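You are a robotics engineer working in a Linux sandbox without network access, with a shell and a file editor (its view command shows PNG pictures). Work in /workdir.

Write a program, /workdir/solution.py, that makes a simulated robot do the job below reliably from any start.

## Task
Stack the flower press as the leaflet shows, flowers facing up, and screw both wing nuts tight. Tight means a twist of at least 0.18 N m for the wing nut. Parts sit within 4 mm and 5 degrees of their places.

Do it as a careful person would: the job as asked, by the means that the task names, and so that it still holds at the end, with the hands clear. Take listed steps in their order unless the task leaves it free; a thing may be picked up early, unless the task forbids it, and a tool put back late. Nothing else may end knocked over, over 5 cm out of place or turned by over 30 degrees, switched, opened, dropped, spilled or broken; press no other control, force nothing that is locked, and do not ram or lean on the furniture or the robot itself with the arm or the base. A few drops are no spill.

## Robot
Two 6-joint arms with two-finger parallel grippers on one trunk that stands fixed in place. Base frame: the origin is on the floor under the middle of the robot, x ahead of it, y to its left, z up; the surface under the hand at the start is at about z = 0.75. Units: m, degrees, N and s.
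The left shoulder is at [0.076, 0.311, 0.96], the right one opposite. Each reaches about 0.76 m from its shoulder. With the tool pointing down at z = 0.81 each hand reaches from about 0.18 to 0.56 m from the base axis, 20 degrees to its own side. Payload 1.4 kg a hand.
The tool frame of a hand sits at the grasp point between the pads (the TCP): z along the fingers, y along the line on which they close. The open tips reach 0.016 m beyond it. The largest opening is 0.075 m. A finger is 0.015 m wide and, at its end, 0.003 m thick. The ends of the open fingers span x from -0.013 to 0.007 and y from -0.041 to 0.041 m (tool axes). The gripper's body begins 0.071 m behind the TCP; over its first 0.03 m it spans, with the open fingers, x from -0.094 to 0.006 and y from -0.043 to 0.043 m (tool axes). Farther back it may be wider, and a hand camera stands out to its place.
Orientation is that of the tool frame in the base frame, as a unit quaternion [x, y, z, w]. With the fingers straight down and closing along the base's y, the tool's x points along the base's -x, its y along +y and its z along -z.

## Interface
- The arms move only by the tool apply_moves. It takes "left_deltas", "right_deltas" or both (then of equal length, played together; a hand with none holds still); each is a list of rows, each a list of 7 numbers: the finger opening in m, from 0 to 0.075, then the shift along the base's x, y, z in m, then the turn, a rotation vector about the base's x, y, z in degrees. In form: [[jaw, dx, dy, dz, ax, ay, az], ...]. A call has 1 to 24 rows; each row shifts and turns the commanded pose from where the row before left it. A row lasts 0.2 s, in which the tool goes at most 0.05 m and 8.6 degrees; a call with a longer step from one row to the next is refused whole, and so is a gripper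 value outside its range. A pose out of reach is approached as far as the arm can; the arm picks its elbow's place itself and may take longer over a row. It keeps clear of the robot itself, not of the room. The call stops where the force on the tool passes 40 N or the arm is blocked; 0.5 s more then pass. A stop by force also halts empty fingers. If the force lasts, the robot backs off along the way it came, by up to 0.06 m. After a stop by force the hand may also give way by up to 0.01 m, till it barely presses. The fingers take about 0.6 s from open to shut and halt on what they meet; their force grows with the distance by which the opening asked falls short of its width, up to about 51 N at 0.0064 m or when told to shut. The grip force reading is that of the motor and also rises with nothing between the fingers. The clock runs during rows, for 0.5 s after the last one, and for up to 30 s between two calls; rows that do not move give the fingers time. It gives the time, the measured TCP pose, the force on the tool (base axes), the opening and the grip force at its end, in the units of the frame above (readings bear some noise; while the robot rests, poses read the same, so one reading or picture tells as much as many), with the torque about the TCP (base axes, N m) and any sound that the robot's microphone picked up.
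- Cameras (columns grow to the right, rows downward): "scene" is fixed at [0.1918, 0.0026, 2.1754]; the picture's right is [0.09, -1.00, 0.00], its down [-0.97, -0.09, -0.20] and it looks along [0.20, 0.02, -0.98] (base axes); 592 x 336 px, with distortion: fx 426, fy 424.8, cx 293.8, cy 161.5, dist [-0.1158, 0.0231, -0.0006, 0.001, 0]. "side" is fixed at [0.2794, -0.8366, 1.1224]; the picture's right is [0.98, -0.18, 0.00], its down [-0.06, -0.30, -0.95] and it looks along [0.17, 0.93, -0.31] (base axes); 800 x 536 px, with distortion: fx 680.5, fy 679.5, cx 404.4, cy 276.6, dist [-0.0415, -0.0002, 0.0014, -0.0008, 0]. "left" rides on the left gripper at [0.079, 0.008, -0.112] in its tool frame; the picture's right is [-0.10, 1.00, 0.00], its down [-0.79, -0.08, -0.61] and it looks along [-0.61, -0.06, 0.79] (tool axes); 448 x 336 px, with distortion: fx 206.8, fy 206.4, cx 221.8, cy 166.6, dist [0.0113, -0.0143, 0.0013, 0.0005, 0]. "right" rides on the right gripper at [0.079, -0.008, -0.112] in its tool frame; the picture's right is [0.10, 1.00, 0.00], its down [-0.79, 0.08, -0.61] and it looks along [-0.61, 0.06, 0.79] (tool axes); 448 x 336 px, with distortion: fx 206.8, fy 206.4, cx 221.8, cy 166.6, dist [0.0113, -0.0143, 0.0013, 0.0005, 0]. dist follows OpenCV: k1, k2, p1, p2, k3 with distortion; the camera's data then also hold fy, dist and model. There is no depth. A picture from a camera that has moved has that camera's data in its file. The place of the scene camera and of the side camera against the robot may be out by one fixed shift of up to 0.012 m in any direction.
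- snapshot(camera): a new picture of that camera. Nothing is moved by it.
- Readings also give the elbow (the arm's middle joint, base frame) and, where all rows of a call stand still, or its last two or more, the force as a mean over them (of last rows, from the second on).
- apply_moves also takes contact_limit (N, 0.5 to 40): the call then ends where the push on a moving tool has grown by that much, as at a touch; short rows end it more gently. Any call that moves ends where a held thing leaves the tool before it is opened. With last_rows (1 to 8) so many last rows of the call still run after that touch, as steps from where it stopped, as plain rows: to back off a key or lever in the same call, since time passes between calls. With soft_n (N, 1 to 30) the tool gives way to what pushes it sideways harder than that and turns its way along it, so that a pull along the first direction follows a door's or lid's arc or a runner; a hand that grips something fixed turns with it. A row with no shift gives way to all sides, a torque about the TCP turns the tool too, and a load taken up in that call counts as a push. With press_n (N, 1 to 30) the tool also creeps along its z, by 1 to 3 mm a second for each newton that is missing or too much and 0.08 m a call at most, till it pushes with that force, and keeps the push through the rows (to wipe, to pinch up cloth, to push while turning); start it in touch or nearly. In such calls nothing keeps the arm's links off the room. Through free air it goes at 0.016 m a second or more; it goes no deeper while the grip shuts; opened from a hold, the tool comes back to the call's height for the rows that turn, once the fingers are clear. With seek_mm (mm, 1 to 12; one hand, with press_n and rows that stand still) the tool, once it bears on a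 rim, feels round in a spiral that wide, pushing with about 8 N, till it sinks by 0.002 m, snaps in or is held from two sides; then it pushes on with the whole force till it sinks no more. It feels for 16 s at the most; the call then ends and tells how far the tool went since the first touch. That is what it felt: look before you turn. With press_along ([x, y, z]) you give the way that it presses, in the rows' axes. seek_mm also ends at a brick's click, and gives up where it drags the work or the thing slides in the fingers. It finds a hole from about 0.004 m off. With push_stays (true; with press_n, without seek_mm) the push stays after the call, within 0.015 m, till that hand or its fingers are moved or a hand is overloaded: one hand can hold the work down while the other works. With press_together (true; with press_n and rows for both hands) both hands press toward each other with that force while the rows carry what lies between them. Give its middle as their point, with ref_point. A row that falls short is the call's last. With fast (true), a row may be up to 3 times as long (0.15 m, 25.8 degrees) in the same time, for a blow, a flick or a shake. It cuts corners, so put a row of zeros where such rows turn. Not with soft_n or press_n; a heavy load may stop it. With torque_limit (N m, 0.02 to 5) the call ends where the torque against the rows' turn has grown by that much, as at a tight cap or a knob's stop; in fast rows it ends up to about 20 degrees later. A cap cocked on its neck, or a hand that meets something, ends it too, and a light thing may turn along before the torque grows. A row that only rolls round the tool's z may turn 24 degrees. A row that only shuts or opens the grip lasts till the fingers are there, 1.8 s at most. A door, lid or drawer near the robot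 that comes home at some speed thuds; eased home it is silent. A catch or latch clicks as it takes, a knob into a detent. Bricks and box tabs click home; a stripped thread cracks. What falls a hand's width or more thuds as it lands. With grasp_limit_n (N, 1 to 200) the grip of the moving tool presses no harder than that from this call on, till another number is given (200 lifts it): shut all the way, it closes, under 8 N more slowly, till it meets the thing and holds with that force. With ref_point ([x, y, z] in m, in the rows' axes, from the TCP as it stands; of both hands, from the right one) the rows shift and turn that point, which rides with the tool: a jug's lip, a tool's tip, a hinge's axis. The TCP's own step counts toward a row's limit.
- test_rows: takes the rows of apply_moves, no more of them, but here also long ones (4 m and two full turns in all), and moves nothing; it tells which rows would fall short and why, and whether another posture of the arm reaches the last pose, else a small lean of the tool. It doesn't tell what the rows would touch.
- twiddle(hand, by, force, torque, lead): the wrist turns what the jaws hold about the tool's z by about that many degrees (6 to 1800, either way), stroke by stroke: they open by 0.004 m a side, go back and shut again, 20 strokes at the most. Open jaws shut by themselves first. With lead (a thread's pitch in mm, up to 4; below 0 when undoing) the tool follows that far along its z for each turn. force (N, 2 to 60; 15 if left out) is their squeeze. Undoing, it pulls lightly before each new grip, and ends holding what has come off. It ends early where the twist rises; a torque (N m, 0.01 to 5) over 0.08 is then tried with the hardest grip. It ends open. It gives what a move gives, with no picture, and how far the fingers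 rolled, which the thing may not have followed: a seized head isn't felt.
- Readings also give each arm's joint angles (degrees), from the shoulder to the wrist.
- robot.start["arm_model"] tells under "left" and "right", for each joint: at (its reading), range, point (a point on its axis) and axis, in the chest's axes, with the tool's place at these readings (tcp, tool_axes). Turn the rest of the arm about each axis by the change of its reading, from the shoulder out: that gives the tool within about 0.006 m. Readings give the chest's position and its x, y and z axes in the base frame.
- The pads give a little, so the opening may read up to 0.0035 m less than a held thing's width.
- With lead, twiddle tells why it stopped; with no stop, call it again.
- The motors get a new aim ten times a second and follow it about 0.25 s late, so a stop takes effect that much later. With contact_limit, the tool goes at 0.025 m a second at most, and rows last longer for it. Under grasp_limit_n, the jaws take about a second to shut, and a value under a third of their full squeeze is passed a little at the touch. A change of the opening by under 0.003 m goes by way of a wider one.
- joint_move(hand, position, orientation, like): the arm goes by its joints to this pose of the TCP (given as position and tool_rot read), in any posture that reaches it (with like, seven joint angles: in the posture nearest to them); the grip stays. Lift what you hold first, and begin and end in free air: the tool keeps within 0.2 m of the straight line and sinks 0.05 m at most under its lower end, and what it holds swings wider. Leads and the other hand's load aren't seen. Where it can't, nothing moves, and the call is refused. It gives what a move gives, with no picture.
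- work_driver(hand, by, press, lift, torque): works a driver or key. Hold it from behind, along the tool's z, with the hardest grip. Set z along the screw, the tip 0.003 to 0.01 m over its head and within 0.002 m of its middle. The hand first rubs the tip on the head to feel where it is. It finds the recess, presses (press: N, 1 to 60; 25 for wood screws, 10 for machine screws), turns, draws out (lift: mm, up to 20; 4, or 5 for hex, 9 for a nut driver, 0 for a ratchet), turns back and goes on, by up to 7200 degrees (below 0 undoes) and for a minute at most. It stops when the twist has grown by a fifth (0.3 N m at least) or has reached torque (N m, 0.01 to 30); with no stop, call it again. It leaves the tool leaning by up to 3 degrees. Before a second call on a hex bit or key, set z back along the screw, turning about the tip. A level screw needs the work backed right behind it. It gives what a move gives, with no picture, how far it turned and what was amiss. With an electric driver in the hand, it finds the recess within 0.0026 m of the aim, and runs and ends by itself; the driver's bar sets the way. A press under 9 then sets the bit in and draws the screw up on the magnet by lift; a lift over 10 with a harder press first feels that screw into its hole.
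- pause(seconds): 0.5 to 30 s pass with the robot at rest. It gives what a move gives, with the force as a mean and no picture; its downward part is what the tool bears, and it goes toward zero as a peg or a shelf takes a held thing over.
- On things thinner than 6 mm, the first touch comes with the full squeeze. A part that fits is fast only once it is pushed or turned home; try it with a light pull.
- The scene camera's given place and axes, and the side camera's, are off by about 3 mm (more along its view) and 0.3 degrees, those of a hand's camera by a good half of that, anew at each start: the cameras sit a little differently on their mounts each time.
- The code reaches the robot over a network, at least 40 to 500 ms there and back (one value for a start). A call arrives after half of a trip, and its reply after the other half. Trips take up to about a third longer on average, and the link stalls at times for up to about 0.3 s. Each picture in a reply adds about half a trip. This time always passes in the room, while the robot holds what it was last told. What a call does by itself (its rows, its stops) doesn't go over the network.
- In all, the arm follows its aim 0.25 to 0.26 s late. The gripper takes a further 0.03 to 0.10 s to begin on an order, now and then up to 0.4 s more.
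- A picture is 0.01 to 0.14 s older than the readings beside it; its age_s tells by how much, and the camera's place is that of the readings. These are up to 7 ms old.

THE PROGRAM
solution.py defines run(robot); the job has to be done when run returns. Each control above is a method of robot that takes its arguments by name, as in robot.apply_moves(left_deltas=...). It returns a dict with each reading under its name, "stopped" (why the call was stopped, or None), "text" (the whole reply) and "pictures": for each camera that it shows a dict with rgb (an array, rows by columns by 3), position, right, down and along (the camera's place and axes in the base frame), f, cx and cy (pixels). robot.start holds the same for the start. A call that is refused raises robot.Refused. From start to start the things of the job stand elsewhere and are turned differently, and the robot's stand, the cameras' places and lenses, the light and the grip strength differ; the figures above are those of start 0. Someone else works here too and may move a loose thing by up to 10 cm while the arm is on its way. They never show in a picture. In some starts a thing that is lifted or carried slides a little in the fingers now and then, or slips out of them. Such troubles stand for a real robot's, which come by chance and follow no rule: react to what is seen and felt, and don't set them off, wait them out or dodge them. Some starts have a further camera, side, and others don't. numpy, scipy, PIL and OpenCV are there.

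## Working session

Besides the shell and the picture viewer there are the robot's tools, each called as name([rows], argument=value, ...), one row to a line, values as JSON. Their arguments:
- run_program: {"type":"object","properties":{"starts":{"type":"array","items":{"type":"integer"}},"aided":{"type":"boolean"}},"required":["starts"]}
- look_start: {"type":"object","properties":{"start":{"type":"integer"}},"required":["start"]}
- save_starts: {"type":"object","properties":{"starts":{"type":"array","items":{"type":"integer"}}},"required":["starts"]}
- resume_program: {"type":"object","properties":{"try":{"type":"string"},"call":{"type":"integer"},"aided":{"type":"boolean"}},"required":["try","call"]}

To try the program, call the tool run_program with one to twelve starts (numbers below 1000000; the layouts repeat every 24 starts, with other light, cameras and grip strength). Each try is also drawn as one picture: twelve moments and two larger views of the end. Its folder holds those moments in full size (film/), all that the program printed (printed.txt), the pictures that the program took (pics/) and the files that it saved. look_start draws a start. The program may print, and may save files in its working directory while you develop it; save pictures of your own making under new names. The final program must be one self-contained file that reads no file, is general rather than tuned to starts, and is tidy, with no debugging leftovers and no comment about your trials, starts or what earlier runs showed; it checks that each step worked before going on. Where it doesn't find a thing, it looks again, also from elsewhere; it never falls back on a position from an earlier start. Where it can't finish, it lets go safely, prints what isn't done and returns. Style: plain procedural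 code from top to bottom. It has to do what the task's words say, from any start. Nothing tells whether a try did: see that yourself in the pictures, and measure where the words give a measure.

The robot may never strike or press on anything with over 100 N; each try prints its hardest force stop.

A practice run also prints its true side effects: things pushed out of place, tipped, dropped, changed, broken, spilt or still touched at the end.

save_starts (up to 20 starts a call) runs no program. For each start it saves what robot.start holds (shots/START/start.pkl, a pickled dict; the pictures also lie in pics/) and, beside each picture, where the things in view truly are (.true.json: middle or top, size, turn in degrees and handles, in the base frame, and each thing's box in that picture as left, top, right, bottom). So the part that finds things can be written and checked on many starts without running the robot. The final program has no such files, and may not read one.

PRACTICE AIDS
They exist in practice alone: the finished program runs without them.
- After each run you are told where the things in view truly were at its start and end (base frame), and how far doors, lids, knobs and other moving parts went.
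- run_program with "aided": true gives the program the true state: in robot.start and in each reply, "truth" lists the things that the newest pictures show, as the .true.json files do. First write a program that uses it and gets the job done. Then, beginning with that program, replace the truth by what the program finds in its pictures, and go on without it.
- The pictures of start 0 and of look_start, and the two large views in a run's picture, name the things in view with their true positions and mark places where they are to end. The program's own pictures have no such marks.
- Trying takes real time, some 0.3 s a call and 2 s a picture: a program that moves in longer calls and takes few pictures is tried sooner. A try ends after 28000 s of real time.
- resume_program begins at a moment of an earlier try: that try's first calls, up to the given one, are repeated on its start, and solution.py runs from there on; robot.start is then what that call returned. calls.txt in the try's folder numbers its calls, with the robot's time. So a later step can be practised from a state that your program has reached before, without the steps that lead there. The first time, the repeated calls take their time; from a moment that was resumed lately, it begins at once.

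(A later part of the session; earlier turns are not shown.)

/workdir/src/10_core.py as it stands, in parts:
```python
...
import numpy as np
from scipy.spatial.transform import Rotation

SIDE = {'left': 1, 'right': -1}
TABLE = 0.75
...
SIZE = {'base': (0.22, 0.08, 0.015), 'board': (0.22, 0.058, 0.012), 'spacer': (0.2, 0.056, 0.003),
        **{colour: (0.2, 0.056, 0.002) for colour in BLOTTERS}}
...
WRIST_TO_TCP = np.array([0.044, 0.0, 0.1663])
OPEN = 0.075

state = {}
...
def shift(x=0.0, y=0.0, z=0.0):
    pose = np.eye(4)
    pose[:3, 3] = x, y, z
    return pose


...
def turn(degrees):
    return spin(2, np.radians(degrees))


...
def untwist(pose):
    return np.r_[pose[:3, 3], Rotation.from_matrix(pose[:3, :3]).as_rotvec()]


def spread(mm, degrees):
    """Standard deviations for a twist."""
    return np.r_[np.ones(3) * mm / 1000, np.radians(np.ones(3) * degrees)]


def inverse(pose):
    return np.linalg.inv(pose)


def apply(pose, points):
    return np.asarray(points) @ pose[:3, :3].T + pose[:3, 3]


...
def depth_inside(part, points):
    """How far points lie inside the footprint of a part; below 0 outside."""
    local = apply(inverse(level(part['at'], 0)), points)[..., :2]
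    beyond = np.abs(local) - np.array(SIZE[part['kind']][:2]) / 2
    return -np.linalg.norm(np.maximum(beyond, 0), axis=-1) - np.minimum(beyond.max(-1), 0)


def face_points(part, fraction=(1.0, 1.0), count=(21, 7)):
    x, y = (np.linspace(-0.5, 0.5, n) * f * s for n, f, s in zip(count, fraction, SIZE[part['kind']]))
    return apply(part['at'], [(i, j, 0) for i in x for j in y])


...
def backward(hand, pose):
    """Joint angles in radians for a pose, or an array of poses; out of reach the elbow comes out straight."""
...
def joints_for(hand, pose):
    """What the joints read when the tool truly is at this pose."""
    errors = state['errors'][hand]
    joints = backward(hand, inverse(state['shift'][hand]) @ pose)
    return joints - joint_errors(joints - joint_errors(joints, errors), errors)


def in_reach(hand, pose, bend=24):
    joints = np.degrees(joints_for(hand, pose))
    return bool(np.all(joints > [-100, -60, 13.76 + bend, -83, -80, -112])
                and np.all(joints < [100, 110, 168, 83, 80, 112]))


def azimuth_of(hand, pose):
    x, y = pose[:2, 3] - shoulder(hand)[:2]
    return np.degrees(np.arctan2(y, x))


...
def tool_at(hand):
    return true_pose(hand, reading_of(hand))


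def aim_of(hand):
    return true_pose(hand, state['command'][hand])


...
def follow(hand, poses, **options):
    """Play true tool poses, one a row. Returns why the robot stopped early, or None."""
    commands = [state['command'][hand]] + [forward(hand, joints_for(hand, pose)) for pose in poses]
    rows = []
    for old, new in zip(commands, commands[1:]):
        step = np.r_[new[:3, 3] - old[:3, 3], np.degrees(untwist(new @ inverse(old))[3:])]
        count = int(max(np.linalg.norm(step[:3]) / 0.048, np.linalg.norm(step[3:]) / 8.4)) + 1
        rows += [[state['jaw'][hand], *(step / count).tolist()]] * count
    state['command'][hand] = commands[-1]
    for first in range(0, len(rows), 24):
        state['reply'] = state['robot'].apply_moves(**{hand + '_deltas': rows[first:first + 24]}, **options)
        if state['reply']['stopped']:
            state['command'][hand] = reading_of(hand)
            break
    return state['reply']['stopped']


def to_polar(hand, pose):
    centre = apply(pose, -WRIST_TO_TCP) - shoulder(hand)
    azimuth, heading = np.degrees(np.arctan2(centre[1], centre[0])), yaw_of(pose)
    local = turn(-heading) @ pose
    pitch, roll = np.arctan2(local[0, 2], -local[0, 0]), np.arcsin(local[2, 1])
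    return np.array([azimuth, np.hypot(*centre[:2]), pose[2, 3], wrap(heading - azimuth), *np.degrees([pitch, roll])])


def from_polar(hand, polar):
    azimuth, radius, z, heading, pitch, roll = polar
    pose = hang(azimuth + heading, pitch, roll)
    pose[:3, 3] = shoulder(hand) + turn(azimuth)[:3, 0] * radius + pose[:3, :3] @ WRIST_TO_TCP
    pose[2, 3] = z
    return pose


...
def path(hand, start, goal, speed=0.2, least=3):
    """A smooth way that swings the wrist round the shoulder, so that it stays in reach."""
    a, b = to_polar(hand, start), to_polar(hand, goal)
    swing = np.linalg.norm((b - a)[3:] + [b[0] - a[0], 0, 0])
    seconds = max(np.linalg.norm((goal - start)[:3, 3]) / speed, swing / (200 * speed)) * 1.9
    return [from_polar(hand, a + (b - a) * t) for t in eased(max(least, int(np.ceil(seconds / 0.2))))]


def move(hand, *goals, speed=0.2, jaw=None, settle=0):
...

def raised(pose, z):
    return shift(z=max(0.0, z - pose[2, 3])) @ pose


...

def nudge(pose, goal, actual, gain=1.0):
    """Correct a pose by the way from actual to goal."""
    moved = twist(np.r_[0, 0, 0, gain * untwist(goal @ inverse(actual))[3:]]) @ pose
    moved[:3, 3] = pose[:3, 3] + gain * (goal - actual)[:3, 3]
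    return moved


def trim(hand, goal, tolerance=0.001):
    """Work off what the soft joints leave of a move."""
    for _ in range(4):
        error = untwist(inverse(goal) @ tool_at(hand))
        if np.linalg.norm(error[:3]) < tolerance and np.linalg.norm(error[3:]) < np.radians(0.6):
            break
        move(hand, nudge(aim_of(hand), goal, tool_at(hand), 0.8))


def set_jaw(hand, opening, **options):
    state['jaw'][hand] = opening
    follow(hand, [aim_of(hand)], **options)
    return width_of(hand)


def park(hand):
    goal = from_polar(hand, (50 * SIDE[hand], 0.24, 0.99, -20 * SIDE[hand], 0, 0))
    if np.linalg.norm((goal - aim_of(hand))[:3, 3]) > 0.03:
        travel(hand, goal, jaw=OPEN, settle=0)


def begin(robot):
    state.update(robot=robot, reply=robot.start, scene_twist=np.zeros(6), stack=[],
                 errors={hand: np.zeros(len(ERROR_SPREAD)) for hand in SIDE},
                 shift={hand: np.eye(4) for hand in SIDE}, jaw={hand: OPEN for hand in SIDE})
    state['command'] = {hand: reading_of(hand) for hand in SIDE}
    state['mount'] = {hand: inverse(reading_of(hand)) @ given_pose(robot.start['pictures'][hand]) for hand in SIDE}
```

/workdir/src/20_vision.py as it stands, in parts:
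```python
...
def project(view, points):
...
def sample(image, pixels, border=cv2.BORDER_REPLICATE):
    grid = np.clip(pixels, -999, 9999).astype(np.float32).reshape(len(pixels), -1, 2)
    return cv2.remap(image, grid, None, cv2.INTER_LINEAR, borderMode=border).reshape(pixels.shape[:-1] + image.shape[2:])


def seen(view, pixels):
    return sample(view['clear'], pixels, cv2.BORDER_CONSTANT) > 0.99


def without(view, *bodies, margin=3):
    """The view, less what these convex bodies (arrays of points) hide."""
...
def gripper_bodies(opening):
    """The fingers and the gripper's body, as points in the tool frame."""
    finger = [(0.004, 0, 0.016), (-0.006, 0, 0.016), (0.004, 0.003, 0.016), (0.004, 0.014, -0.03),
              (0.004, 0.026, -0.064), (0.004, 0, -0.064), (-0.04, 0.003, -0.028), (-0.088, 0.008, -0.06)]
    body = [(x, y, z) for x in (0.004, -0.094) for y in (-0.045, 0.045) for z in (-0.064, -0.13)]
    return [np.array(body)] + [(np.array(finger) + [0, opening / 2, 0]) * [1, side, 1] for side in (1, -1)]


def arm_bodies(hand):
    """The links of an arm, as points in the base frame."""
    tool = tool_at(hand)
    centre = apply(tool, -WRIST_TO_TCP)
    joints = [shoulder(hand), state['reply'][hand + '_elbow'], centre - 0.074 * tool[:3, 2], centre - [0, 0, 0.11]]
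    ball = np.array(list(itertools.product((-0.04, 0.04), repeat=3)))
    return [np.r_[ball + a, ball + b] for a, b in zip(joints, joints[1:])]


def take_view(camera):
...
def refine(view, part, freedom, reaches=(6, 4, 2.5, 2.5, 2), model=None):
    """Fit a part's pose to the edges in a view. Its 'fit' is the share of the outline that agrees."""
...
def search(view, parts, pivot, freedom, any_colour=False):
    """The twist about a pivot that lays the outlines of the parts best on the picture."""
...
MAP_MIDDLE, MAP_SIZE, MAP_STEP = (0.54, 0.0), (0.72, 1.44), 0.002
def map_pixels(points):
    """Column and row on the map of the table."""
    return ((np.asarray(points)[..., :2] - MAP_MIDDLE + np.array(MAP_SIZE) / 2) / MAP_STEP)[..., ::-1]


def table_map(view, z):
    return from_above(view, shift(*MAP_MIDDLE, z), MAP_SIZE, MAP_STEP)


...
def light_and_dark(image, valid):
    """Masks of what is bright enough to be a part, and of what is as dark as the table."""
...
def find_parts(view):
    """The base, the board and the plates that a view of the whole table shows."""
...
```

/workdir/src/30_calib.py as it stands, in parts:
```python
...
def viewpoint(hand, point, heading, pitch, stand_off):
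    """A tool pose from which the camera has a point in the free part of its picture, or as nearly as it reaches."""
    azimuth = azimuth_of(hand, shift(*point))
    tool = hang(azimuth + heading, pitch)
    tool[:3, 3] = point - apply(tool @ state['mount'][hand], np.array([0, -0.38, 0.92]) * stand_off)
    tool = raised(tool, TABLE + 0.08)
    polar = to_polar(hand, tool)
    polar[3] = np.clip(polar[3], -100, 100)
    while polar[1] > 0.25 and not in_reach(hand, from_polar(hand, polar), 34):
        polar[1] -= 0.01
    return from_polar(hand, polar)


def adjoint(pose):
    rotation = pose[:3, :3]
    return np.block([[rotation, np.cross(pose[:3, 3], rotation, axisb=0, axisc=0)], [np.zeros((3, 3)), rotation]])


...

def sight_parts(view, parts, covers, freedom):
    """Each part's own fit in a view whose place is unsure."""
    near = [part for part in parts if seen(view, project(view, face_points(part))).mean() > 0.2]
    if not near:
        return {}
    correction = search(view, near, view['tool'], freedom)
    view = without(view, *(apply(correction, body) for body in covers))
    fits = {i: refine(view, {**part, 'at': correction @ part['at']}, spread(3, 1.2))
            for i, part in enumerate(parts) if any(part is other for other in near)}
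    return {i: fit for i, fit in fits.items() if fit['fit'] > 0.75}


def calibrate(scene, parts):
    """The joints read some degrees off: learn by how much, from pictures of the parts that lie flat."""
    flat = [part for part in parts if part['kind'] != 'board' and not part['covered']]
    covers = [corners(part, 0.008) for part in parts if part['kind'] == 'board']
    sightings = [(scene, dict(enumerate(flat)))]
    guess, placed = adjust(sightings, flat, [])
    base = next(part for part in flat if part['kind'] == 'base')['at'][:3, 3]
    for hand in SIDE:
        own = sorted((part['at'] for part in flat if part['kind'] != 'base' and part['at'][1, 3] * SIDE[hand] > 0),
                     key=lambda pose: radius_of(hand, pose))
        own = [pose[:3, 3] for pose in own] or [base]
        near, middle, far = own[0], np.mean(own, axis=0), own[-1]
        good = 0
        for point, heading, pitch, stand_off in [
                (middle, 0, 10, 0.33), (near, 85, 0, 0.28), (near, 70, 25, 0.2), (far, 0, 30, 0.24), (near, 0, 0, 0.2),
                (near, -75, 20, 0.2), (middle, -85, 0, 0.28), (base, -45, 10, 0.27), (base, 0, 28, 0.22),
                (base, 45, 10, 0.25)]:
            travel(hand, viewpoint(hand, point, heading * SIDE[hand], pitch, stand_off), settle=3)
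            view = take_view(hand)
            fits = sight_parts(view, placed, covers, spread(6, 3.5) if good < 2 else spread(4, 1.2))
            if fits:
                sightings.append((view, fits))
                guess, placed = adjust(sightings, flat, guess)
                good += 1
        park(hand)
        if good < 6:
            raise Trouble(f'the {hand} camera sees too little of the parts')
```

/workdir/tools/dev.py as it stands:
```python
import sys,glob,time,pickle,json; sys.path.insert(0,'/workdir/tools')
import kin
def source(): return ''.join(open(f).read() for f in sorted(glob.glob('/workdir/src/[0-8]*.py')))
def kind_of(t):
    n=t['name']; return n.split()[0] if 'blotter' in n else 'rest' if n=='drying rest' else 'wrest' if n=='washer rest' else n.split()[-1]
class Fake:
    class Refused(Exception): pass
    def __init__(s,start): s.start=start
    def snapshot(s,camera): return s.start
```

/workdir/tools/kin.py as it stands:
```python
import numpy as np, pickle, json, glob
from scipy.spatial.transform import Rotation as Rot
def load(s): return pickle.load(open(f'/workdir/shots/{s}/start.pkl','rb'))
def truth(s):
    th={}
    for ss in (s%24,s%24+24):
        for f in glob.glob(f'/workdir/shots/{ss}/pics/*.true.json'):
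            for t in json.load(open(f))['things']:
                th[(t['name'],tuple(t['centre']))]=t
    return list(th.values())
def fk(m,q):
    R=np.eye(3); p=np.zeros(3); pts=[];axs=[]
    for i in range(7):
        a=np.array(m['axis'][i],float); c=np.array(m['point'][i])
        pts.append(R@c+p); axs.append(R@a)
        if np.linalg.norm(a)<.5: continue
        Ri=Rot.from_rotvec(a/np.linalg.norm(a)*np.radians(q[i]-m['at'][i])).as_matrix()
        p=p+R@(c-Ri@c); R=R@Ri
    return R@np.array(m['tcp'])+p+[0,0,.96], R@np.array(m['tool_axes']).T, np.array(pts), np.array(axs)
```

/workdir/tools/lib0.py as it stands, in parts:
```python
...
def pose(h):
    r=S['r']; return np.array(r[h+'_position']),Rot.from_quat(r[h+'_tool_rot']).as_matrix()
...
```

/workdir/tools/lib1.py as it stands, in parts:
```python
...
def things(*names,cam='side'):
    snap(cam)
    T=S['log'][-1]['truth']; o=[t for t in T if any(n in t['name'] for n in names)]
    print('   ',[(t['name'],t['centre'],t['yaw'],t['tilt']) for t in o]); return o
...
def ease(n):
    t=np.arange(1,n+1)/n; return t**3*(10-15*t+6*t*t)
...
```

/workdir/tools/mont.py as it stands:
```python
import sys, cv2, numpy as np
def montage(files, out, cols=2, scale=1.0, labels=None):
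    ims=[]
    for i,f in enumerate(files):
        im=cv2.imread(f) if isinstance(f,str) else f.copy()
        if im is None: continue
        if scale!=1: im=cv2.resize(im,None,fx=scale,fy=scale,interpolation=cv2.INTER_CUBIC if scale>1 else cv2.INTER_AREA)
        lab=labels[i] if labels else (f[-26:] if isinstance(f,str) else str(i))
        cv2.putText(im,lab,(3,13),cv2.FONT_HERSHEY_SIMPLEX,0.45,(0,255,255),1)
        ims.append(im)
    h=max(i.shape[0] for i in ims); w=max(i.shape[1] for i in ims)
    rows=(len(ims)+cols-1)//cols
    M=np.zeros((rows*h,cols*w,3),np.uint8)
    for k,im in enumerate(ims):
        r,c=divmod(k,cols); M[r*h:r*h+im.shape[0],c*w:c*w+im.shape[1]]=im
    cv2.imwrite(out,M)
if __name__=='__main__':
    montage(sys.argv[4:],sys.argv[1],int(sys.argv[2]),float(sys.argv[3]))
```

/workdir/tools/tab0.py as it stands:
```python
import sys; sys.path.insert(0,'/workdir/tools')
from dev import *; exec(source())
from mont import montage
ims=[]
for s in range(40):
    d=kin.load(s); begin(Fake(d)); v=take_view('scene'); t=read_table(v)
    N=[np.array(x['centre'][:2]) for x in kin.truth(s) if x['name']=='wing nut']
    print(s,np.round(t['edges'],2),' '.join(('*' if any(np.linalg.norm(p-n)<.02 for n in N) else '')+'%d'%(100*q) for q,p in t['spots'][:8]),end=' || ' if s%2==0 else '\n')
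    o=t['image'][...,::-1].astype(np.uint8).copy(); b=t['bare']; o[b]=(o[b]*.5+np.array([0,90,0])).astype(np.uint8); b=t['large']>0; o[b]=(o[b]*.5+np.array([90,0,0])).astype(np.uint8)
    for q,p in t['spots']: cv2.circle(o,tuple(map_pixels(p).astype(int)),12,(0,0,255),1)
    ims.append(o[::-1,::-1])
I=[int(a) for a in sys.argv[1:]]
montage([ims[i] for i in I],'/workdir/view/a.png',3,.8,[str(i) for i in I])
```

View /workdir/view/a.png

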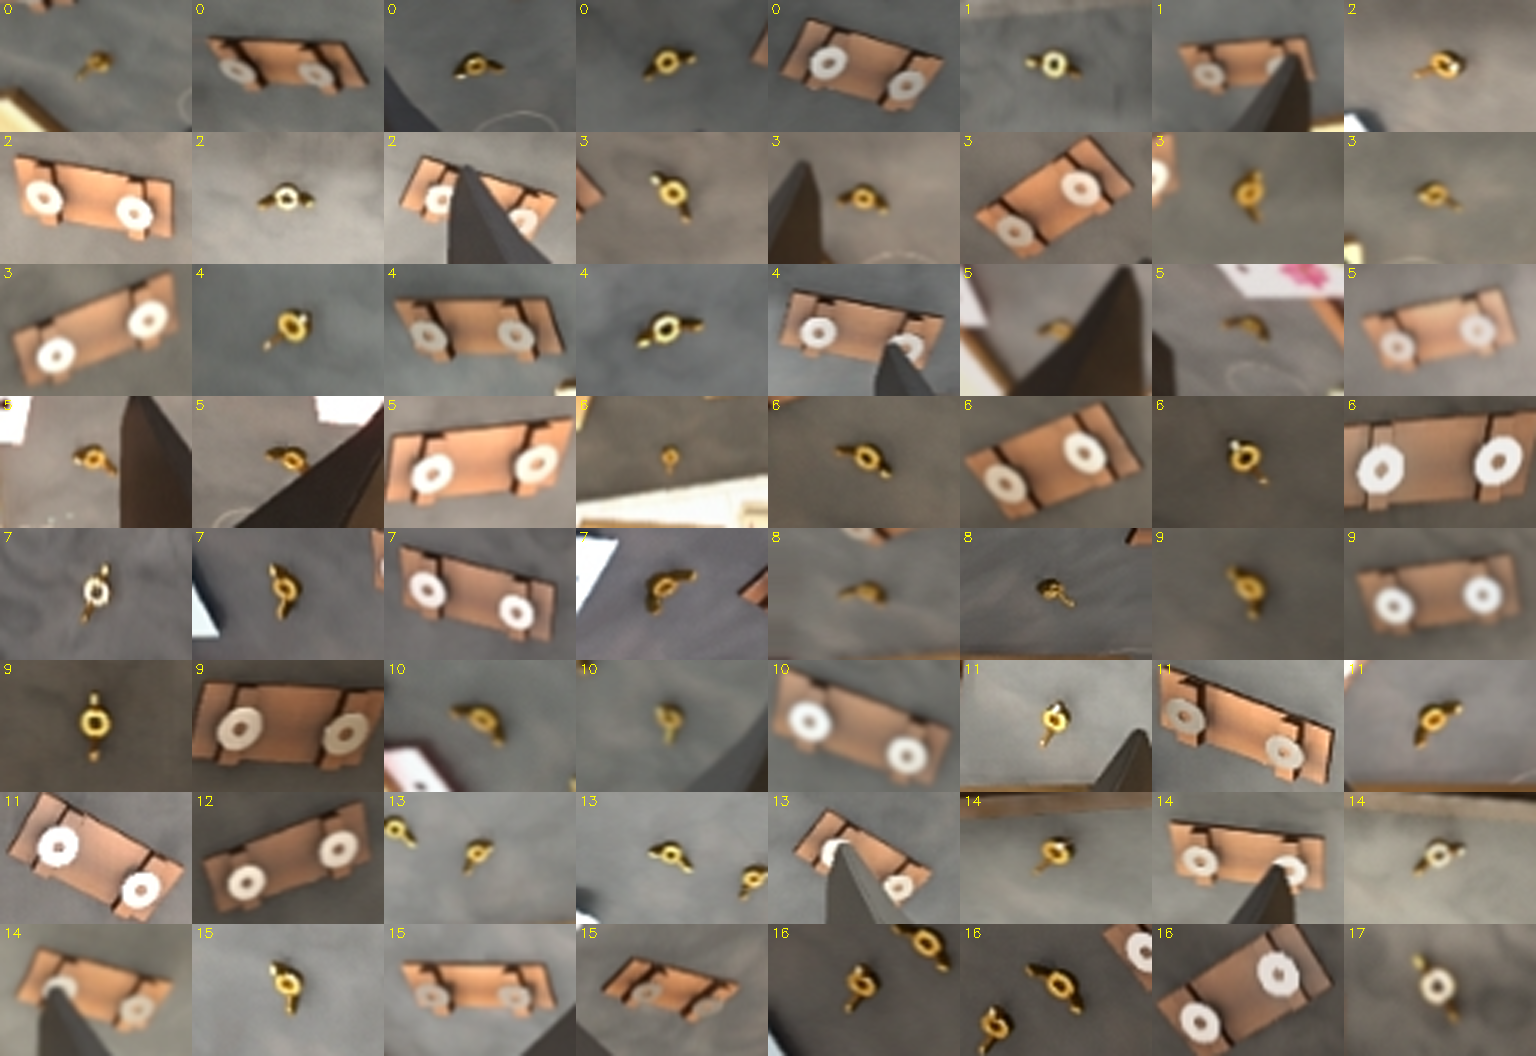

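```bash
cd /workdir; cat > src/25_table.py <<'E'
def map_points(pixels):
    return np.asarray(pixels)[..., ::-1] * MAP_STEP + MAP_MIDDLE - np.array(MAP_SIZE) / 2


def map_grid():
    rows, columns = (round(size / MAP_STEP) + 1 for size in MAP_SIZE)
    x, y = np.moveaxis(map_points(np.dstack(np.meshgrid(np.arange(columns), np.arange(rows)))), -1, 0)
    return np.dstack([x, y, np.full(x.shape, TABLE)])


def disc(diameter):
    return cv2.getStructuringElement(cv2.MORPH_ELLIPSE, (int(diameter / MAP_STEP) | 1,) * 2)


def shade_and_tint(image):
    shade = np.log(image + 8)
    return shade.mean(-1), shade - shade.mean(-1, keepdims=True)


def oddness(image, ground):
    """How unlike its background each pixel is."""
    (shade, tint), (ground_shade, ground_tint) = shade_and_tint(image), shade_and_tint(ground)
    return np.hypot(shade - ground_shade, 3 * np.linalg.norm(tint - ground_tint, axis=-1))


def extent(like_table, valid, axis, middle):
    """Where the table begins and ends along x (axis 0) or y (axis 1)."""
    share = (like_table.sum(1 - axis) + 5) / (valid.sum(1 - axis) + 20)
    labels, _ = ndimage.label(ndimage.uniform_filter1d(share, 3) > 0.15)
    ends = np.flatnonzero(labels == labels[middle])[[0, -1]]
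    return map_points(np.c_[ends, ends])[:, axis]


def read_table(view):
    """Where the table's edges are, where it is bare, and the places of small lone things, likeliest first."""
    image, valid = table_map(view, TABLE + 0.005)
    image = cv2.GaussianBlur(image, (0, 0), 1)
    bright, dark = light_and_dark(image, valid)
    x, y, _ = np.moveaxis(map_grid(), -1, 0)
    tint = shade_and_tint(image)[1]
    usual = np.median(tint[dark & (np.abs(x - 0.5) < 0.15) & (np.abs(y) < 0.3)], axis=0)
    like_table = dark & (np.linalg.norm(tint - usual, axis=2) < 0.1)
    across, along = np.abs(x - 0.52) < 0.16, np.abs(np.abs(y) - 0.27) < 0.13
    right, left = extent(like_table & across, valid & across, 1, x.shape[1] // 2)
    near = extent(like_table & along, valid & along, 0, x.shape[0] // 3)[0]
    on_table = (x > near + 0.004) & (y > right + 0.012) & (y < left - 0.012) & (bright | dark)

    weight = cv2.GaussianBlur(like_table.astype(np.float32), (0, 0), 10) + 1e-6
    odd = oddness(image, cv2.GaussianBlur(image * like_table[..., None], (0, 0), 10) / weight[..., None])
    odd[weight < 0.05] = 1
    smooth = cv2.GaussianBlur(odd * on_table, (0, 0), 1.5)
    ring = disc(0.044) - np.pad(disc(0.040), 1)
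    lone = smooth - cv2.dilate(smooth, ring)
    peaks = np.argwhere((lone > 0.04) & (lone == cv2.dilate(lone, disc(0.04))) & (x < 0.8))
    spots = [(lone[row, column], map_points([column, row])) for row, column in peaks]
    return {'edges': (near, right, left), 'spots': sorted(spots, key=lambda s: -s[0]),
            'bare': on_table & (odd < 0.3), 'on_table': on_table, 'image': image}
E
sed -i 's/^from scipy.spatial.transform/from scipy import ndimage\nfrom scipy.spatial.transform/' src/10_core.py
sed -i "s/; b=t\['large'\]>0.*$//" tools/tab0.py; python3 tools/tab0.py 2 25 21 22 31 28
```

```text
0 [ 0.3  -0.18  0.24] *47 *41 29 21 17 16 13 12 || 1 [ 0.3  -0.49  0.34] *126 109 *108 46 26 17 14 14
2 [ 0.31 -0.21  0.27] *93 *16 14 14 13 11 8 7 || 3 [ 0.25 -0.45  0.39] 107 60 47 *40 *29 29 24 22
4 [ 0.3  -0.19  0.19] *64 51 *40 27 17 16 15 14 || 5 [ 0.3  -0.19  0.24] 59 30 22 *21 19 16 16 10
6 [ 0.18 -0.72  0.63] 91 *86 49 43 33 23 20 17 || 7 [ 0.26 -0.22  0.16] *94 *31 28 19 19 18 16 15
8 [ 0.35 -0.53  0.21] 121 *94 51 *46 21 14 13 11 || 9 [ 0.26 -0.39  0.53] *99 84 53 53 53 43 37 32
10 [ 0.3  -0.02  0.35] *57 *34 30 30 23 18 18 15 || 11 [ 0.26 -0.64  0.21] *120 54 52 36 31 26 25 23
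12 [ 0.3  -0.24  0.29] *143 *137 53 50 33 17 14 12 || 13 [ 0.35 -0.29  0.54] *30 16 14 13 11 10 9 8
14 [ 0.36 -0.63  0.54] 114 *54 *20 13 11 11 11 7 || 15 [ 0.3  -0.25  0.02] *111 *24 18 15 13 9 8 8
16 [ 0.25 -0.1   0.72] *110 *88 34 30 22 13 11 9 || 17 [ 0.2  -0.59  0.58] 75 64 *50 48 45 37 31 26
18 [ 0.29 -0.48  0.69] 90 42 16 14 13 12 10 8 || 19 [ 0.32 -0.53  0.63] 110 82 *81 63 *53 53 47 41
20 [ 0.31 -0.1   0.69] *90 *35 30 22 21 17 17 15 || 21 [ 0.3  -0.54  0.24] 107 45 39 29 *25 *19 12 10
22 [ 0.25 -0.1   0.38] 25 21 14 14 13 *11 8 7 || 23 [ 0.25 -0.09  0.5 ] *45 44 37 23 16 16 13 12
24 [ 0.31 -0.53  0.23] 116 54 *30 *23 20 15 13 11 || 25 [ 0.31 -0.11  0.33] *102 98 92 82 63 25 25 23
26 [ 0.3  -0.2   0.34] *91 *27 14 14 13 11 11 10 || 27 [ 0.18 -0.44  0.72] *106 *103 57 51 46 42 27 27
28 [ 0.28 -0.29  0.19] *77 *74 16 16 15 15 14 13 || 29 [ 0.39 -0.17  0.23] *93 23 16 15 11 9 8 5
30 [ 0.35 -0.53  0.64] *80 42 33 28 21 20 19 19 || 31 [ 0.26 -0.22  0.16] *33 *18 12 11 9 8 8 8
32 [ 0.35 -0.54  0.2 ] 116 *100 56 40 36 *35 12 11 || 33 [ 0.26 -0.4   0.53] 78 68 50 *49 49 *37 37 22
34 [ 0.31 -0.03  0.35] 97 *69 *57 41 29 16 10 8 || 35 [ 0.25 -0.4   0.19] 69 50 *37 *35 34 27 22 22
36 [ 0.3  -0.18  0.29] *120 *120 29 20 18 15 13 13 || 37 [ 0.36 -0.64  0.18] *68 39 *36 30 30 19 18 16
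38 [ 0.35 -0.41  0.53] *83 34 *33 15 13 12 11 10 || 39 [ 0.3  -0.25  0.2 ] *84 *16 14 13 9 8 7 7
```

```bash
cd /workdir; python3 - <<'E'
p='src/25_table.py'; s=open(p).read()
a=s.index('def extent'); b=s.index('def read_table')
s=s[:a]+'''def table_edges(like_table, valid):
    """The table's near, right and left edge."""
    labels, _ = ndimage.label(cv2.morphologyEx(like_table.astype(np.uint8), cv2.MORPH_OPEN, disc(0.016)))
    wide = like_table & (labels > 0) & (np.bincount(labels.ravel())[labels] * MAP_STEP ** 2 > 0.02)
    x, y, _ = np.moveaxis(map_grid(), -1, 0)
    across, along = np.abs(x - 0.56) < 0.18, np.abs(y) > 0.12
    right, left = y[0, (wide & across).sum(0) > 0.35 * (valid & across).sum(0) + 10][[0, -1]]
    along &= (y > right) & (y < left)
    return x[(wide & along).sum(1) > 0.25 * (valid & along).sum(1) + 10, 0][0], right, left


'''+s[b:]
a=s.index('    across, along = np.abs(x - 0.52)'); b=s.index('    on_table =')
s=s[:a]+'    near, right, left = table_edges(like_table, valid)\n'+s[b:]
a=s.index('    odd[weight < 0.05] = 1'); b=s.index('    peaks =')
s=s[:a]+'''    odd[(weight < 0.05) | ~on_table] = 1
    smooth = cv2.GaussianBlur(odd, (0, 0), 1.5)
    lone = smooth - ndimage.percentile_filter(smooth, 88, footprint=disc(0.042) > np.pad(disc(0.038), 1))
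'''+s[b:]
open(p,'w').write(s)
p='src/20_vision.py'; s=open(p).read()
s=s.replace('''    return [np.r_[ball + a, ball + b] for a, b in zip(joints, joints[1:])]''','''    links = [np.r_[ball + a, ball + b] for a, b in zip(joints, joints[1:])]
    return links + [apply(tool, body) for body in (*gripper_bodies(OPEN), ball / 2 + state['mount'][hand][:3, 3])]''')
open(p,'w').write(s)
E
time python3 tools/tab0.py 2 25 21 22 31 28
```

```text
0 [ 0.31 -0.54  0.63] 104 *48 *39 21 20 15 11 9 || 1 [ 0.3  -0.49  0.67] *126 *109 101 47 31 30 21 20
2 [ 0.31 -0.59  0.58] *90 70 31 30 24 22 22 21 || 3 [ 0.26 -0.44  0.72] 105 48 *42 39 30 *27 18 16
4 [ 0.3  -0.53  0.64] 108 *38 34 26 15 14 11 9 || 5 [ 0.3  -0.58  0.59] 94 26 22 *22 22 21 18 14
6 [ 0.21 -0.42  0.63] 92 *86 24 23 20 17 16 13 || 7 [ 0.26 -0.63  0.53] *91 69 60 35 *33 23 21 19
8 [ 0.35 -0.52  0.64] 113 *99 51 *46 27 18 15 15 || 9 [ 0.26 -0.63  0.53] *74 52 39 *32 27 26 22 22
10 [ 0.3  -0.43  0.72] 97 *60 *36 20 18 17 17 16 || 11 [ 0.26 -0.64  0.53] *119 54 26 20 16 15 15 14
12 [ 0.3  -0.54  0.63] *139 *135 57 50 24 24 19 18 || 13 [ 0.35 -0.63  0.53] 64 47 *39 21 19 18 18 18
14 [ 0.36 -0.63  0.54] 107 *27 22 20 20 16 16 13 || 15 [ 0.31 -0.63  0.53] *116 95 42 *25 21 20 19 19
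16 [ 0.26 -0.44  0.72] *111 *90 40 37 33 13 13 11 || 17 [ 0.2  -0.59  0.58] 50 *49 45 26 22 17 16 16
18 [ 0.21 -0.47  0.69] *107 84 56 17 13 10 9 7 || 19 [ 0.26 -0.53  0.63] 103 *83 48 34 31 *13 13 12
20 [ 0.31 -0.48  0.69] *91 72 49 *34 29 26 21 18 || 21 [ 0.3  -0.54  0.63] 103 35 *28 *21 19 18 17 12
22 [ 0.25 -0.43  0.72] 56 26 20 20 14 14 *13 12 || 23 [ 0.25 -0.43  0.72] 82 51 *43 30 24 23 21 19
24 [ 0.31 -0.53  0.64] 111 55 *30 *21 18 14 13 12 || 25 [ 0.31 -0.38  0.64] 123 118 *110 109 109 107 103 101
26 [ 0.3  -0.58  0.59] 117 *88 *27 24 24 17 14 13 || 27 [ 0.25 -0.44  0.72] *102 *101 42 30 24 22 22 19
28 [ 0.3  -0.53  0.63] 102 *75 *73 36 21 14 13 13 || 29 [ 0.31 -0.59  0.58] *90 58 27 16 15 14 12 10
30 [ 0.22 -0.53  0.63] *87 23 22 22 21 21 21 21 || 31 [ 0.26 -0.64  0.53] 58 51 *33 *21 16 15 12 12
32 [ 0.19 -0.54  0.63] 111 *101 58 47 45 43 43 39 || 33 [ 0.26 -0.64  0.53] 53 46 *40 33 30 20 19 18
34 [ 0.32 -0.44  0.72] 114 *70 *56 19 18 17 15 14 || 35 [ 0.26 -0.64  0.53] 41 *39 39 *33 26 25 23 18
36 [ 0.31 -0.5   0.63] *121 *119 19 19 17 14 13 13 || 37 [ 0.36 -0.64  0.53] *66 39 *37 32 30 29 22 20
38 [ 0.36 -0.63  0.53] *80 75 33 32 28 26 21 20 || 39 [ 0.31 -0.63  0.54] 99 *86 51 *26 25 24 22 19
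real	0m30.065s
user	0m24.228s
sys	0m2.808s
```

```bash
cd /workdir; python3 - <<'E'
p='src/25_table.py'; s=open(p).read()
a=s.index('    lone = smooth'); b=s.index('    peaks =')
s=s[:a]+'''    lone = smooth - 2 * ndimage.percentile_filter(smooth, 88, footprint=disc(0.042) > np.pad(disc(0.038), 1)) + 0.1
'''+s[b:]
open(p,'w').write(s)
E
python3 tools/tab0.py 18 32 25 22 21 0 14 19 33
```

```text
0 [ 0.31 -0.54  0.63] *45 *37 14 12 11 11 10 10 || 1 [ 0.3  -0.49  0.67] *114 *106 20 10 10 10 10 9
2 [ 0.31 -0.59  0.58] *87 *19 18 14 11 10 10 10 || 3 [ 0.26 -0.44  0.72] *42 39 *28 14 14 12 10 10
4 [ 0.3  -0.53  0.64] *34 11 10 10 10 10 10 10 || 5 [ 0.3  -0.58  0.59] 24 *23 17 14 12 12 11 10
6 [ 0.21 -0.42  0.63] *84 12 11 11 11 10 10 10 || 7 [ 0.26 -0.63  0.53] *88 *31 15 14 13 11 11 10
8 [ 0.35 -0.52  0.64] *95 *45 14 12 11 10 10 10 || 9 [ 0.26 -0.63  0.53] *47 *33 13 11 11 10 10 10
10 [ 0.3  -0.43  0.72] *57 *36 13 10 10 10 10 10 || 11 [ 0.26 -0.64  0.53] *118 16 14 13 11 11 10 10
12 [ 0.3  -0.54  0.63] *135 *124 10 10 10 9 9 9 || 13 [ 0.35 -0.63  0.53] *38 11 11 11 11 11 10 9
14 [ 0.36 -0.63  0.54] *24 17 13 11 11 10 10 10 || 15 [ 0.31 -0.63  0.53] *114 *20 15 12 12 10 10 10
16 [ 0.26 -0.44  0.72] *112 *86 18 11 11 10 10 10 || 17 [ 0.2  -0.59  0.58] *53 17 12 11 11 11 11 10
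18 [ 0.21 -0.47  0.69] *102 16 14 11 11 10 10 9 || 19 [ 0.26 -0.53  0.63] *83 14 13 13 13 11 10 10
20 [ 0.31 -0.48  0.69] *85 *32 14 13 13 12 11 11 || 21 [ 0.3  -0.54  0.63] *31 26 *25 14 13 11 11 11
22 [ 0.25 -0.43  0.72] 30 17 13 12 12 11 11 11 || 23 [ 0.25 -0.43  0.72] *40 22 11 11 10 10 10 10
24 [ 0.31 -0.53  0.64] *31 *18 17 15 13 12 11 11 || 25 [ 0.31 -0.38  0.64] *87 57 24 20 16 12 12 12
26 [ 0.3  -0.58  0.59] *86 *30 26 11 10 10 10 10 || 27 [ 0.25 -0.44  0.72] *96 *86 16 13 12 12 11 11
28 [ 0.3  -0.53  0.63] *72 *71 15 11 11 10 10 10 || 29 [ 0.31 -0.59  0.58] *88 16 13 11 10 10 10 10
30 [ 0.22 -0.53  0.63] *87 21 12 11 11 10 10 10 || 31 [ 0.26 -0.64  0.53] *34 *22 16 12 12 11 11 11
32 [ 0.19 -0.54  0.63] *100 *35 15 14 13 12 11 10 || 33 [ 0.26 -0.64  0.53] *44 13 12 11 11 10 10 10
34 [ 0.32 -0.44  0.72] *70 *55 20 13 12 11 10 10 || 35 [ 0.26 -0.64  0.53] *38 *33 13 12 12 11 11 11
36 [ 0.31 -0.5   0.63] *113 *111 12 10 10 10 10 9 || 37 [ 0.36 -0.64  0.53] *66 *33 13 10 10 10 10 10
38 [ 0.36 -0.63  0.53] *75 12 12 10 10 10 10 10 || 39 [ 0.31 -0.63  0.54] *88 *26 14 13 12 12 12 11
```

View /workdir/view/a.png

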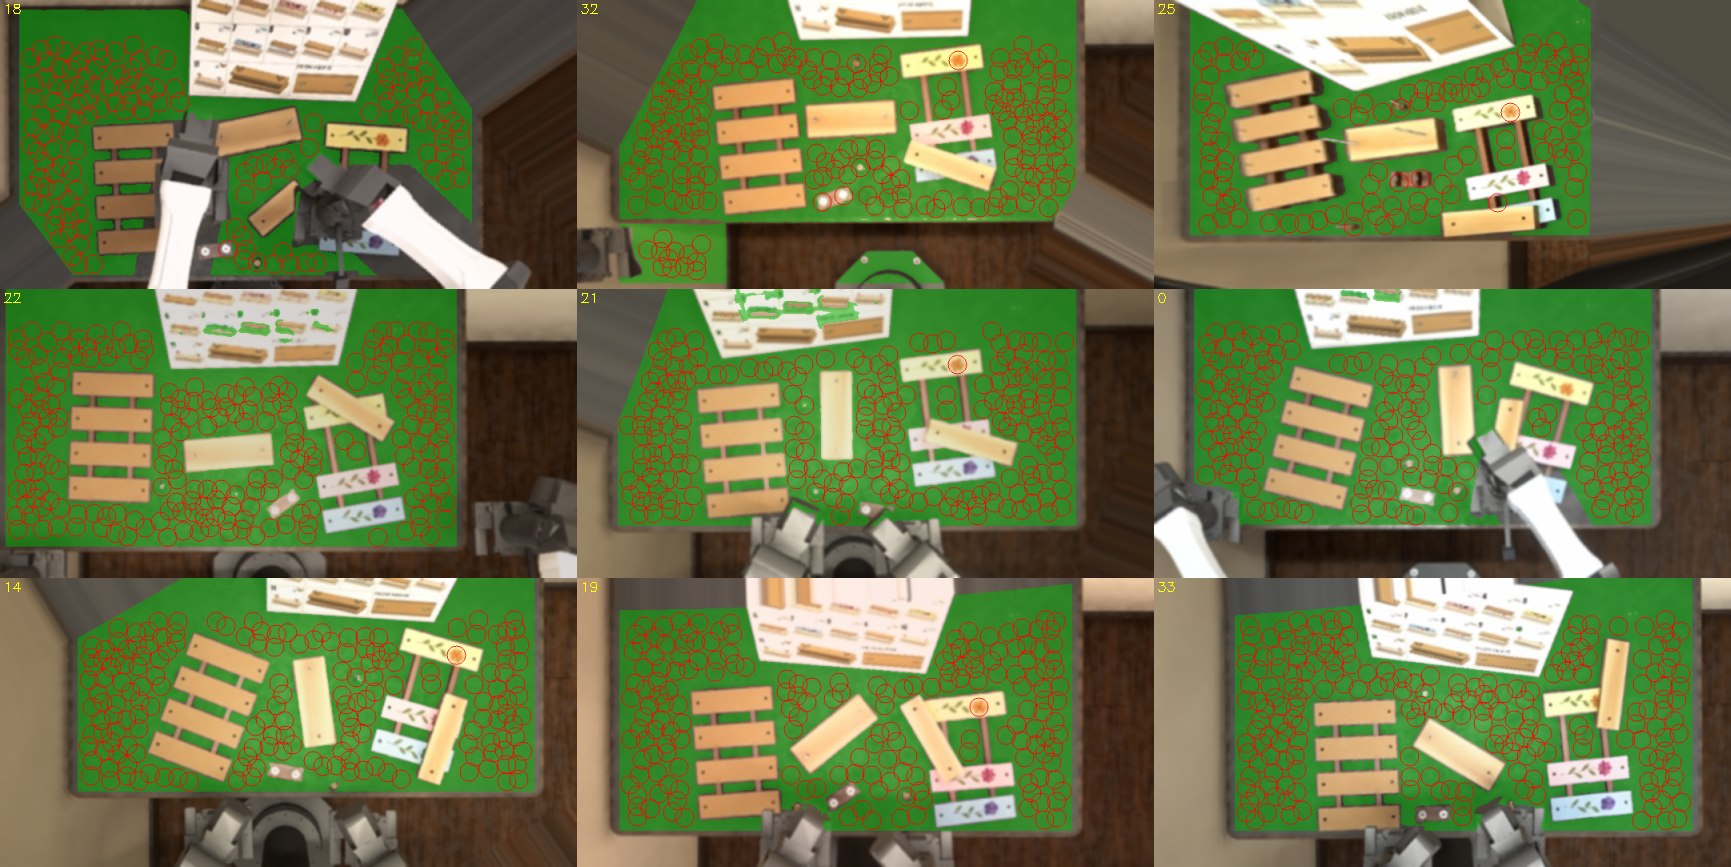

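```bash
cd /workdir; python3 - <<'E'
p='src/25_table.py'; s=open(p).read()
a=s.index('def table_edges')
s=s[:a]+'''def table_colour(view):
    """The map of a view, where it shows anything, and where that is of the table's colour."""
    image, valid = table_map(view, TABLE + 0.005)
    image = cv2.GaussianBlur(image, (0, 0), 1)
    dark = light_and_dark(image, valid)[1]
    x, y, _ = np.moveaxis(map_grid(), -1, 0)
    tint = shade_and_tint(image)[1]
    usual = np.median(tint[dark & (np.abs(x - 0.52) < 0.16) & (np.abs(y) < 0.4)], axis=0)
    return image, valid, dark & (np.linalg.norm(tint - usual, axis=2) < 0.1)


def find_edges(view):
    """Note the table's near edge, and its left edge, where the wall stands."""
    _, valid, like_table = table_colour(view)
    labels, _ = ndimage.label(cv2.morphologyEx(like_table.astype(np.uint8), cv2.MORPH_OPEN, disc(0.016)))
    wide = (labels > 0) & (np.bincount(labels.ravel())[labels] * MAP_STEP ** 2 > 0.02)
    x, y, _ = np.moveaxis(map_grid(), -1, 0)
    across, along = np.abs(x - 0.56) < 0.18, (np.abs(y) > 0.15) & (np.abs(y + 0.06) < 0.36)
    state['wall'] = max(state['wall'], y[0, (wide & across).sum(0) > 0.35 * (valid & across).sum(0) + 10][-1])
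    state['near_edge'] = x[(wide & along).sum(1) > 0.2 * (valid & along).sum(1) + 5, 0][0]


def odd_map(view):
    """How unlike bare table each place on the map looks; 1 where it is hidden or off the table."""
    image, valid, like_table = table_colour(view)
    weight = cv2.GaussianBlur(like_table.astype(np.float32), (0, 0), 10) + 1e-6
    odd = oddness(image, cv2.GaussianBlur(image * like_table[..., None], (0, 0), 10) / weight[..., None])
    x, y, _ = np.moveaxis(map_grid(), -1, 0)
    odd[(weight < 0.05) | ~valid | (x < state['near_edge']) | (y > state['wall'] - 0.01)] = 1
    return np.minimum(odd, 1)


def lone_spots(odd):
    """The places of small things that stand alone, likeliest first."""
    smooth = cv2.GaussianBlur(odd, (0, 0), 1.5)
    lone = smooth - 2 * ndimage.percentile_filter(smooth, 80, footprint=disc(0.042) > np.pad(disc(0.038), 1))
    peaks = np.argwhere((lone > 0.04) & (lone == cv2.dilate(lone, disc(0.04))) & (map_grid()[..., 0] < 0.82))
    return [map_points(peak[::-1]) for peak in sorted(peaks, key=lambda peak: -lone[tuple(peak)])]


def footprint(part, margin):
    return depth_inside(part, map_grid()) > -margin


def bare_table(*views):
    """Where one of the views shows bare table and no wing nut is known to stand."""
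    bare = np.any([odd_map(view) < 0.3 for view in views], axis=0)
    bare = cv2.morphologyEx(bare.astype(np.uint8), cv2.MORPH_CLOSE, disc(0.007)) > 0
    for nut in state['nuts']:
        bare &= np.linalg.norm(map_grid() - nut[:3, 3], axis=2) > 0.024
    return bare


def free_places(kind, bare, least):
    """Poses for a part on the bare table, and the gap that each leaves to other things."""
    room = cv2.distanceTransform(bare.astype(np.uint8), cv2.DIST_L2, 3) * MAP_STEP
    middles = map_grid()[::3, ::4][room[::3, ::4] > SIZE[kind][1] / 2 + least]
    middles = middles[middles[:, 0] < 0.66] + [0, 0, SIZE[kind][2]]
    points = face_points({'kind': kind, 'at': np.eye(4)}, count=(15, 5))
    places, gaps = [], []
    for yaw in range(0, 180, 6):
        gap = sample(room, map_pixels(middles[:, None] + apply(turn(yaw), points)), cv2.BORDER_CONSTANT).min(1)
        poses = np.tile(turn(yaw), ((gap > least).sum(), 1, 1))
        poses[:, :3, 3] = middles[gap > least]
        places.append(poses)
        gaps.append(gap[gap > least])
    return np.concatenate(places), np.concatenate(gaps)
'''
open(p,'w').write(s)

p='src/10_core.py'; s=open(p).read()
a=s.index('def in_reach'); b=s.index('def azimuth_of')
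s=s[:a]+'''def ease(hand, poses):
    """By how many degrees the joints stay inside their working range; below 0 a pose is out of reach."""
    joints = np.degrees(backward(hand, inverse(state['shift'][hand]) @ poses))
    margin = np.minimum(joints - [-100, -50, 34, -80, -78, -110], [100, 110, 160, 80, 78, 110] - joints).min(-1)
    outermost = (poses[..., 1, :3] @ HAND_BALLS[:, :3].T + HAND_BALLS[:, 3]).max(-1) + poses[..., 1, 3]
    return np.minimum(margin, 1000 * (state['wall'] - outermost))


'''+s[b:]
s=s.replace('''OPEN = 0.075
''','''OPEN, TIP = 0.075, 0.016
# Centre and radius of balls round the hand's camera, the gripper's body and the wrist.
HAND_BALLS = np.array([(0.079, 0, -0.112, 0.025), (-0.085, 0.04, -0.085, 0.02), (-0.085, -0.04, -0.085, 0.02),
                       (0, 0.04, -0.085, 0.02), (0, -0.04, -0.085, 0.02), (-0.044, 0, -0.24, 0.08)])
''')
a=s.index('def raised'); b=s.index('def nudge')
s=s[:a]+'''def within_reach(hand, pose, margin=0):
    """The pose, drawn in toward the shoulder as far as the elbow needs."""
    polar = to_polar(hand, pose)
    while polar[1] > 0.25 and np.degrees(joints_for(hand, from_polar(hand, polar))[2]) < 30 + margin:
        polar[1] -= 0.002
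    return from_polar(hand, polar)


def raised(hand, pose, by):
    return within_reach(hand, shift(z=by) @ pose)


def travel(hand, goal, height=0.86, speed=0.2, jaw=None, settle=2):
    """Go up, across and down."""
    stops = [raised(hand, pose, height - pose[2, 3]) for pose in (aim_of(hand), goal) if pose[2, 3] < height - 0.005]
    move(hand, *stops, goal, speed=speed, jaw=jaw, settle=settle)


'''+s[b:]
a=s.index('def trim'); b=s.index('def set_jaw')
s=s[:a]+'''def steer(hand, goal, speed=0.1, gain=1.0):
    """Move the command by the way that the tool still has to go."""
    move(hand, nudge(aim_of(hand), goal, tool_at(hand), gain), speed=speed, settle=1)


def trim(hand, goal, tolerance=0.0015):
    """Work off what the soft joints leave of a move."""
    for _ in range(4):
        error = untwist(inverse(goal) @ tool_at(hand))
        if np.linalg.norm(error[:3]) < tolerance and np.linalg.norm(error[3:]) < np.radians(0.8):
            break
        steer(hand, goal, gain=0.8)


'''+s[b:]
a=s.index('def park'); b=s.index('def begin')
s=s[:a]+'''def park(hand):
    """Swing an arm out of the scene camera's view, keeping off the wall."""
    poses = [from_polar(hand, (azimuth * SIDE[hand], 0.24, 0.99, -20 * SIDE[hand], 0, 0)) for azimuth in (50, 40, 30, 20)]
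    goal = next((pose for pose in poses if ease(hand, pose) > 10), poses[-1])
    if np.linalg.norm((goal - aim_of(hand))[:3, 3]) > 0.03:
        travel(hand, goal, settle=0)


'''+s[b:]
s=s.replace("scene_twist=np.zeros(6), stack=[],","scene_twist=np.zeros(6), wall=0.5, stack=[], nuts=[],")
s=s.replace('''    state['command'][hand] = commands[-1]
    for first''','''    state['command'][hand] = commands[-1]
    for first''')
open(p,'w').write(s)

p='src/30_calib.py'; s=open(p).read()
a=s.index("    tool = raised(tool, TABLE + 0.08)"); b=s.index('def adjoint')
s=s[:a]+'''    polar = to_polar(hand, tool)
    polar[2:4] = max(polar[2], TABLE + 0.08), np.clip(polar[3], -100, 100)
    return within_reach(hand, from_polar(hand, polar), 15)


'''+s[b:]
a=s.index("def sight_parts"); b=s.index('def calibrate')
s=s[:a]+'''def sight_parts(view, parts, covers):
    """Each part's own fit in a view whose place is unsure."""
    near = {i: part for i, part in enumerate(parts) if seen(view, project(view, face_points(part))).mean() > 0.2}
    best = {}
    for freedom in (spread(4, 1.2), spread(6, 3), spread(8, 4), spread(7, 5)):
        if len(best) >= 0.6 * len(near):
            break
        correction = search(view, near.values(), view['tool'], freedom)
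        bare = without(view, *(apply(correction, body) for body in covers))
        fits = {i: refine(bare, {**part, 'at': correction @ part['at']}, spread(3, 1.2)) for i, part in near.items()}
        best = max(best, {i: fit for i, fit in fits.items() if fit['fit'] > 0.75}, key=len)
    return best


'''+s[b:]
s=s.replace("fits = sight_parts(view, placed, covers, spread(6, 3.5) if good < 2 else spread(4, 1.2))","fits = sight_parts(view, placed, covers)")
open(p,'w').write(s)
E
cat > tools/cal2.py <<'E'
import sys; sys.path.insert(0,'/workdir/tools')
from dev import *; exec(source())
class Rep:
    def __init__(s,start,L): s.start=start; s.L=L; s.i=0
    def snapshot(s,camera):
        e=s.L[s.i]; s.i+=1; assert e['cam']==camera; state['reply']=e['r']; return {'pictures':{camera:e['pic']}}
travel=lambda *a,**k:None; park=lambda h:None
_sp=sight_parts
def sight_parts(v,p,c):
    t=time.time(); f=_sp(v,p,c); print('%d(%.1f)'%(len(f),time.time()-t),end=' '); return f
for run,s in((('011_start0',0),('011_start25',25))):
    L=pickle.load(open(f'/workdir/runs/{run}/log.pkl','rb'))['log']; begin(Rep(kin.load(s),L))
    scene=take_view('scene'); parts=find_parts(scene); find_edges(scene); calibrate(scene,parts); print(state['wall'],state['near_edge'])
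    for h in SIDE: e=state['errors'][h]; print(h,np.degrees(e[:10]).round(1),(e[10:13]*1000).round(1))
E
python3 tools/cal2.py; grep -h "left \[\|right \[" runs/011_start{0,25}/printed.txt | cut -c1-120
```

```text
4(0.7) 4(0.6) 2(2.6) 2(0.3) 3(0.5) 5(0.9) 4(0.7) 2(0.4) 2(0.3) 4(0.7) 2(0.4) 1(0.2) 1(0.2) 2(0.4) 2(0.5) 4(0.9) 2(0.4) 4(0.7) 4(0.7) 2(0.3) 0.6340000000000001 0.30600000000000005
left [ 0.4 -1.4  0.7 -0.  -1.4 -3.3  0.9 -0.6  0.3  0.1] [0.2 2.1 0.1]
right [ 0.4 -0.  -0.1  0.7 -1.1 -1.2  0.2  0.1  0.7 -0.5] [ 2.  -1.7  4.8]
4(0.7) 0(2.7) 0(2.7) 2(0.4) 4(0.6) 6(1.1) 5(0.8) 2(0.3) 2(0.4) 6(0.9) 6(1.0) 2(0.3) 2(0.3) 3(0.5) 5(0.8) 5(0.8) 3(0.5) 4(0.7) 5(0.9) 6(1.1) 0.6440000000000001 0.30800000000000005
left [-0.2 -0.5  0.3 -1.8  1.3  2.1  0.3 -0.1  0.6 -0.4] [-1.  -2.3  2.1]
right [ 0.6 -0.6  0.2 -0.  -0.8  0.8  0.6 -0.2  0.5 -0.7] [ 0.1 -5.9  3.1]
[50 127s] left [0.4, -1.4, 0.6, -0.0, -1.4, -3.3, 0.9, -0.7, 0.3, 0.3] [0.3, 2.0, -0.3] [-0.2, 0.8, 2.1, -0.33, 0.08, 0.
[50 127s] right [0.4, -0.1, -0.1, 0.7, -1.1, -1.2, 0.2, 0.1, 0.7, -0.5] [1.9, -1.7, 4.7] [1.5, -2.8, -2.4, -0.1, -0.01, 
[48 133s] left [-0.2, -0.5, 0.3, -1.8, 1.3, 2.1, 0.3, -0.0, 0.6, -0.4] [-1.0, -2.3, 2.2] [-0.7, -2.0, -3.3, -0.36, 0.11,
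[48 133s] right [0.6, -0.6, 0.2, -0.0, -0.8, 0.8, 0.6, -0.2, 0.5, -0.7] [0.1, -5.9, 3.0] [1.6, -1.7, -0.7, -0.1, 0.02, -
```

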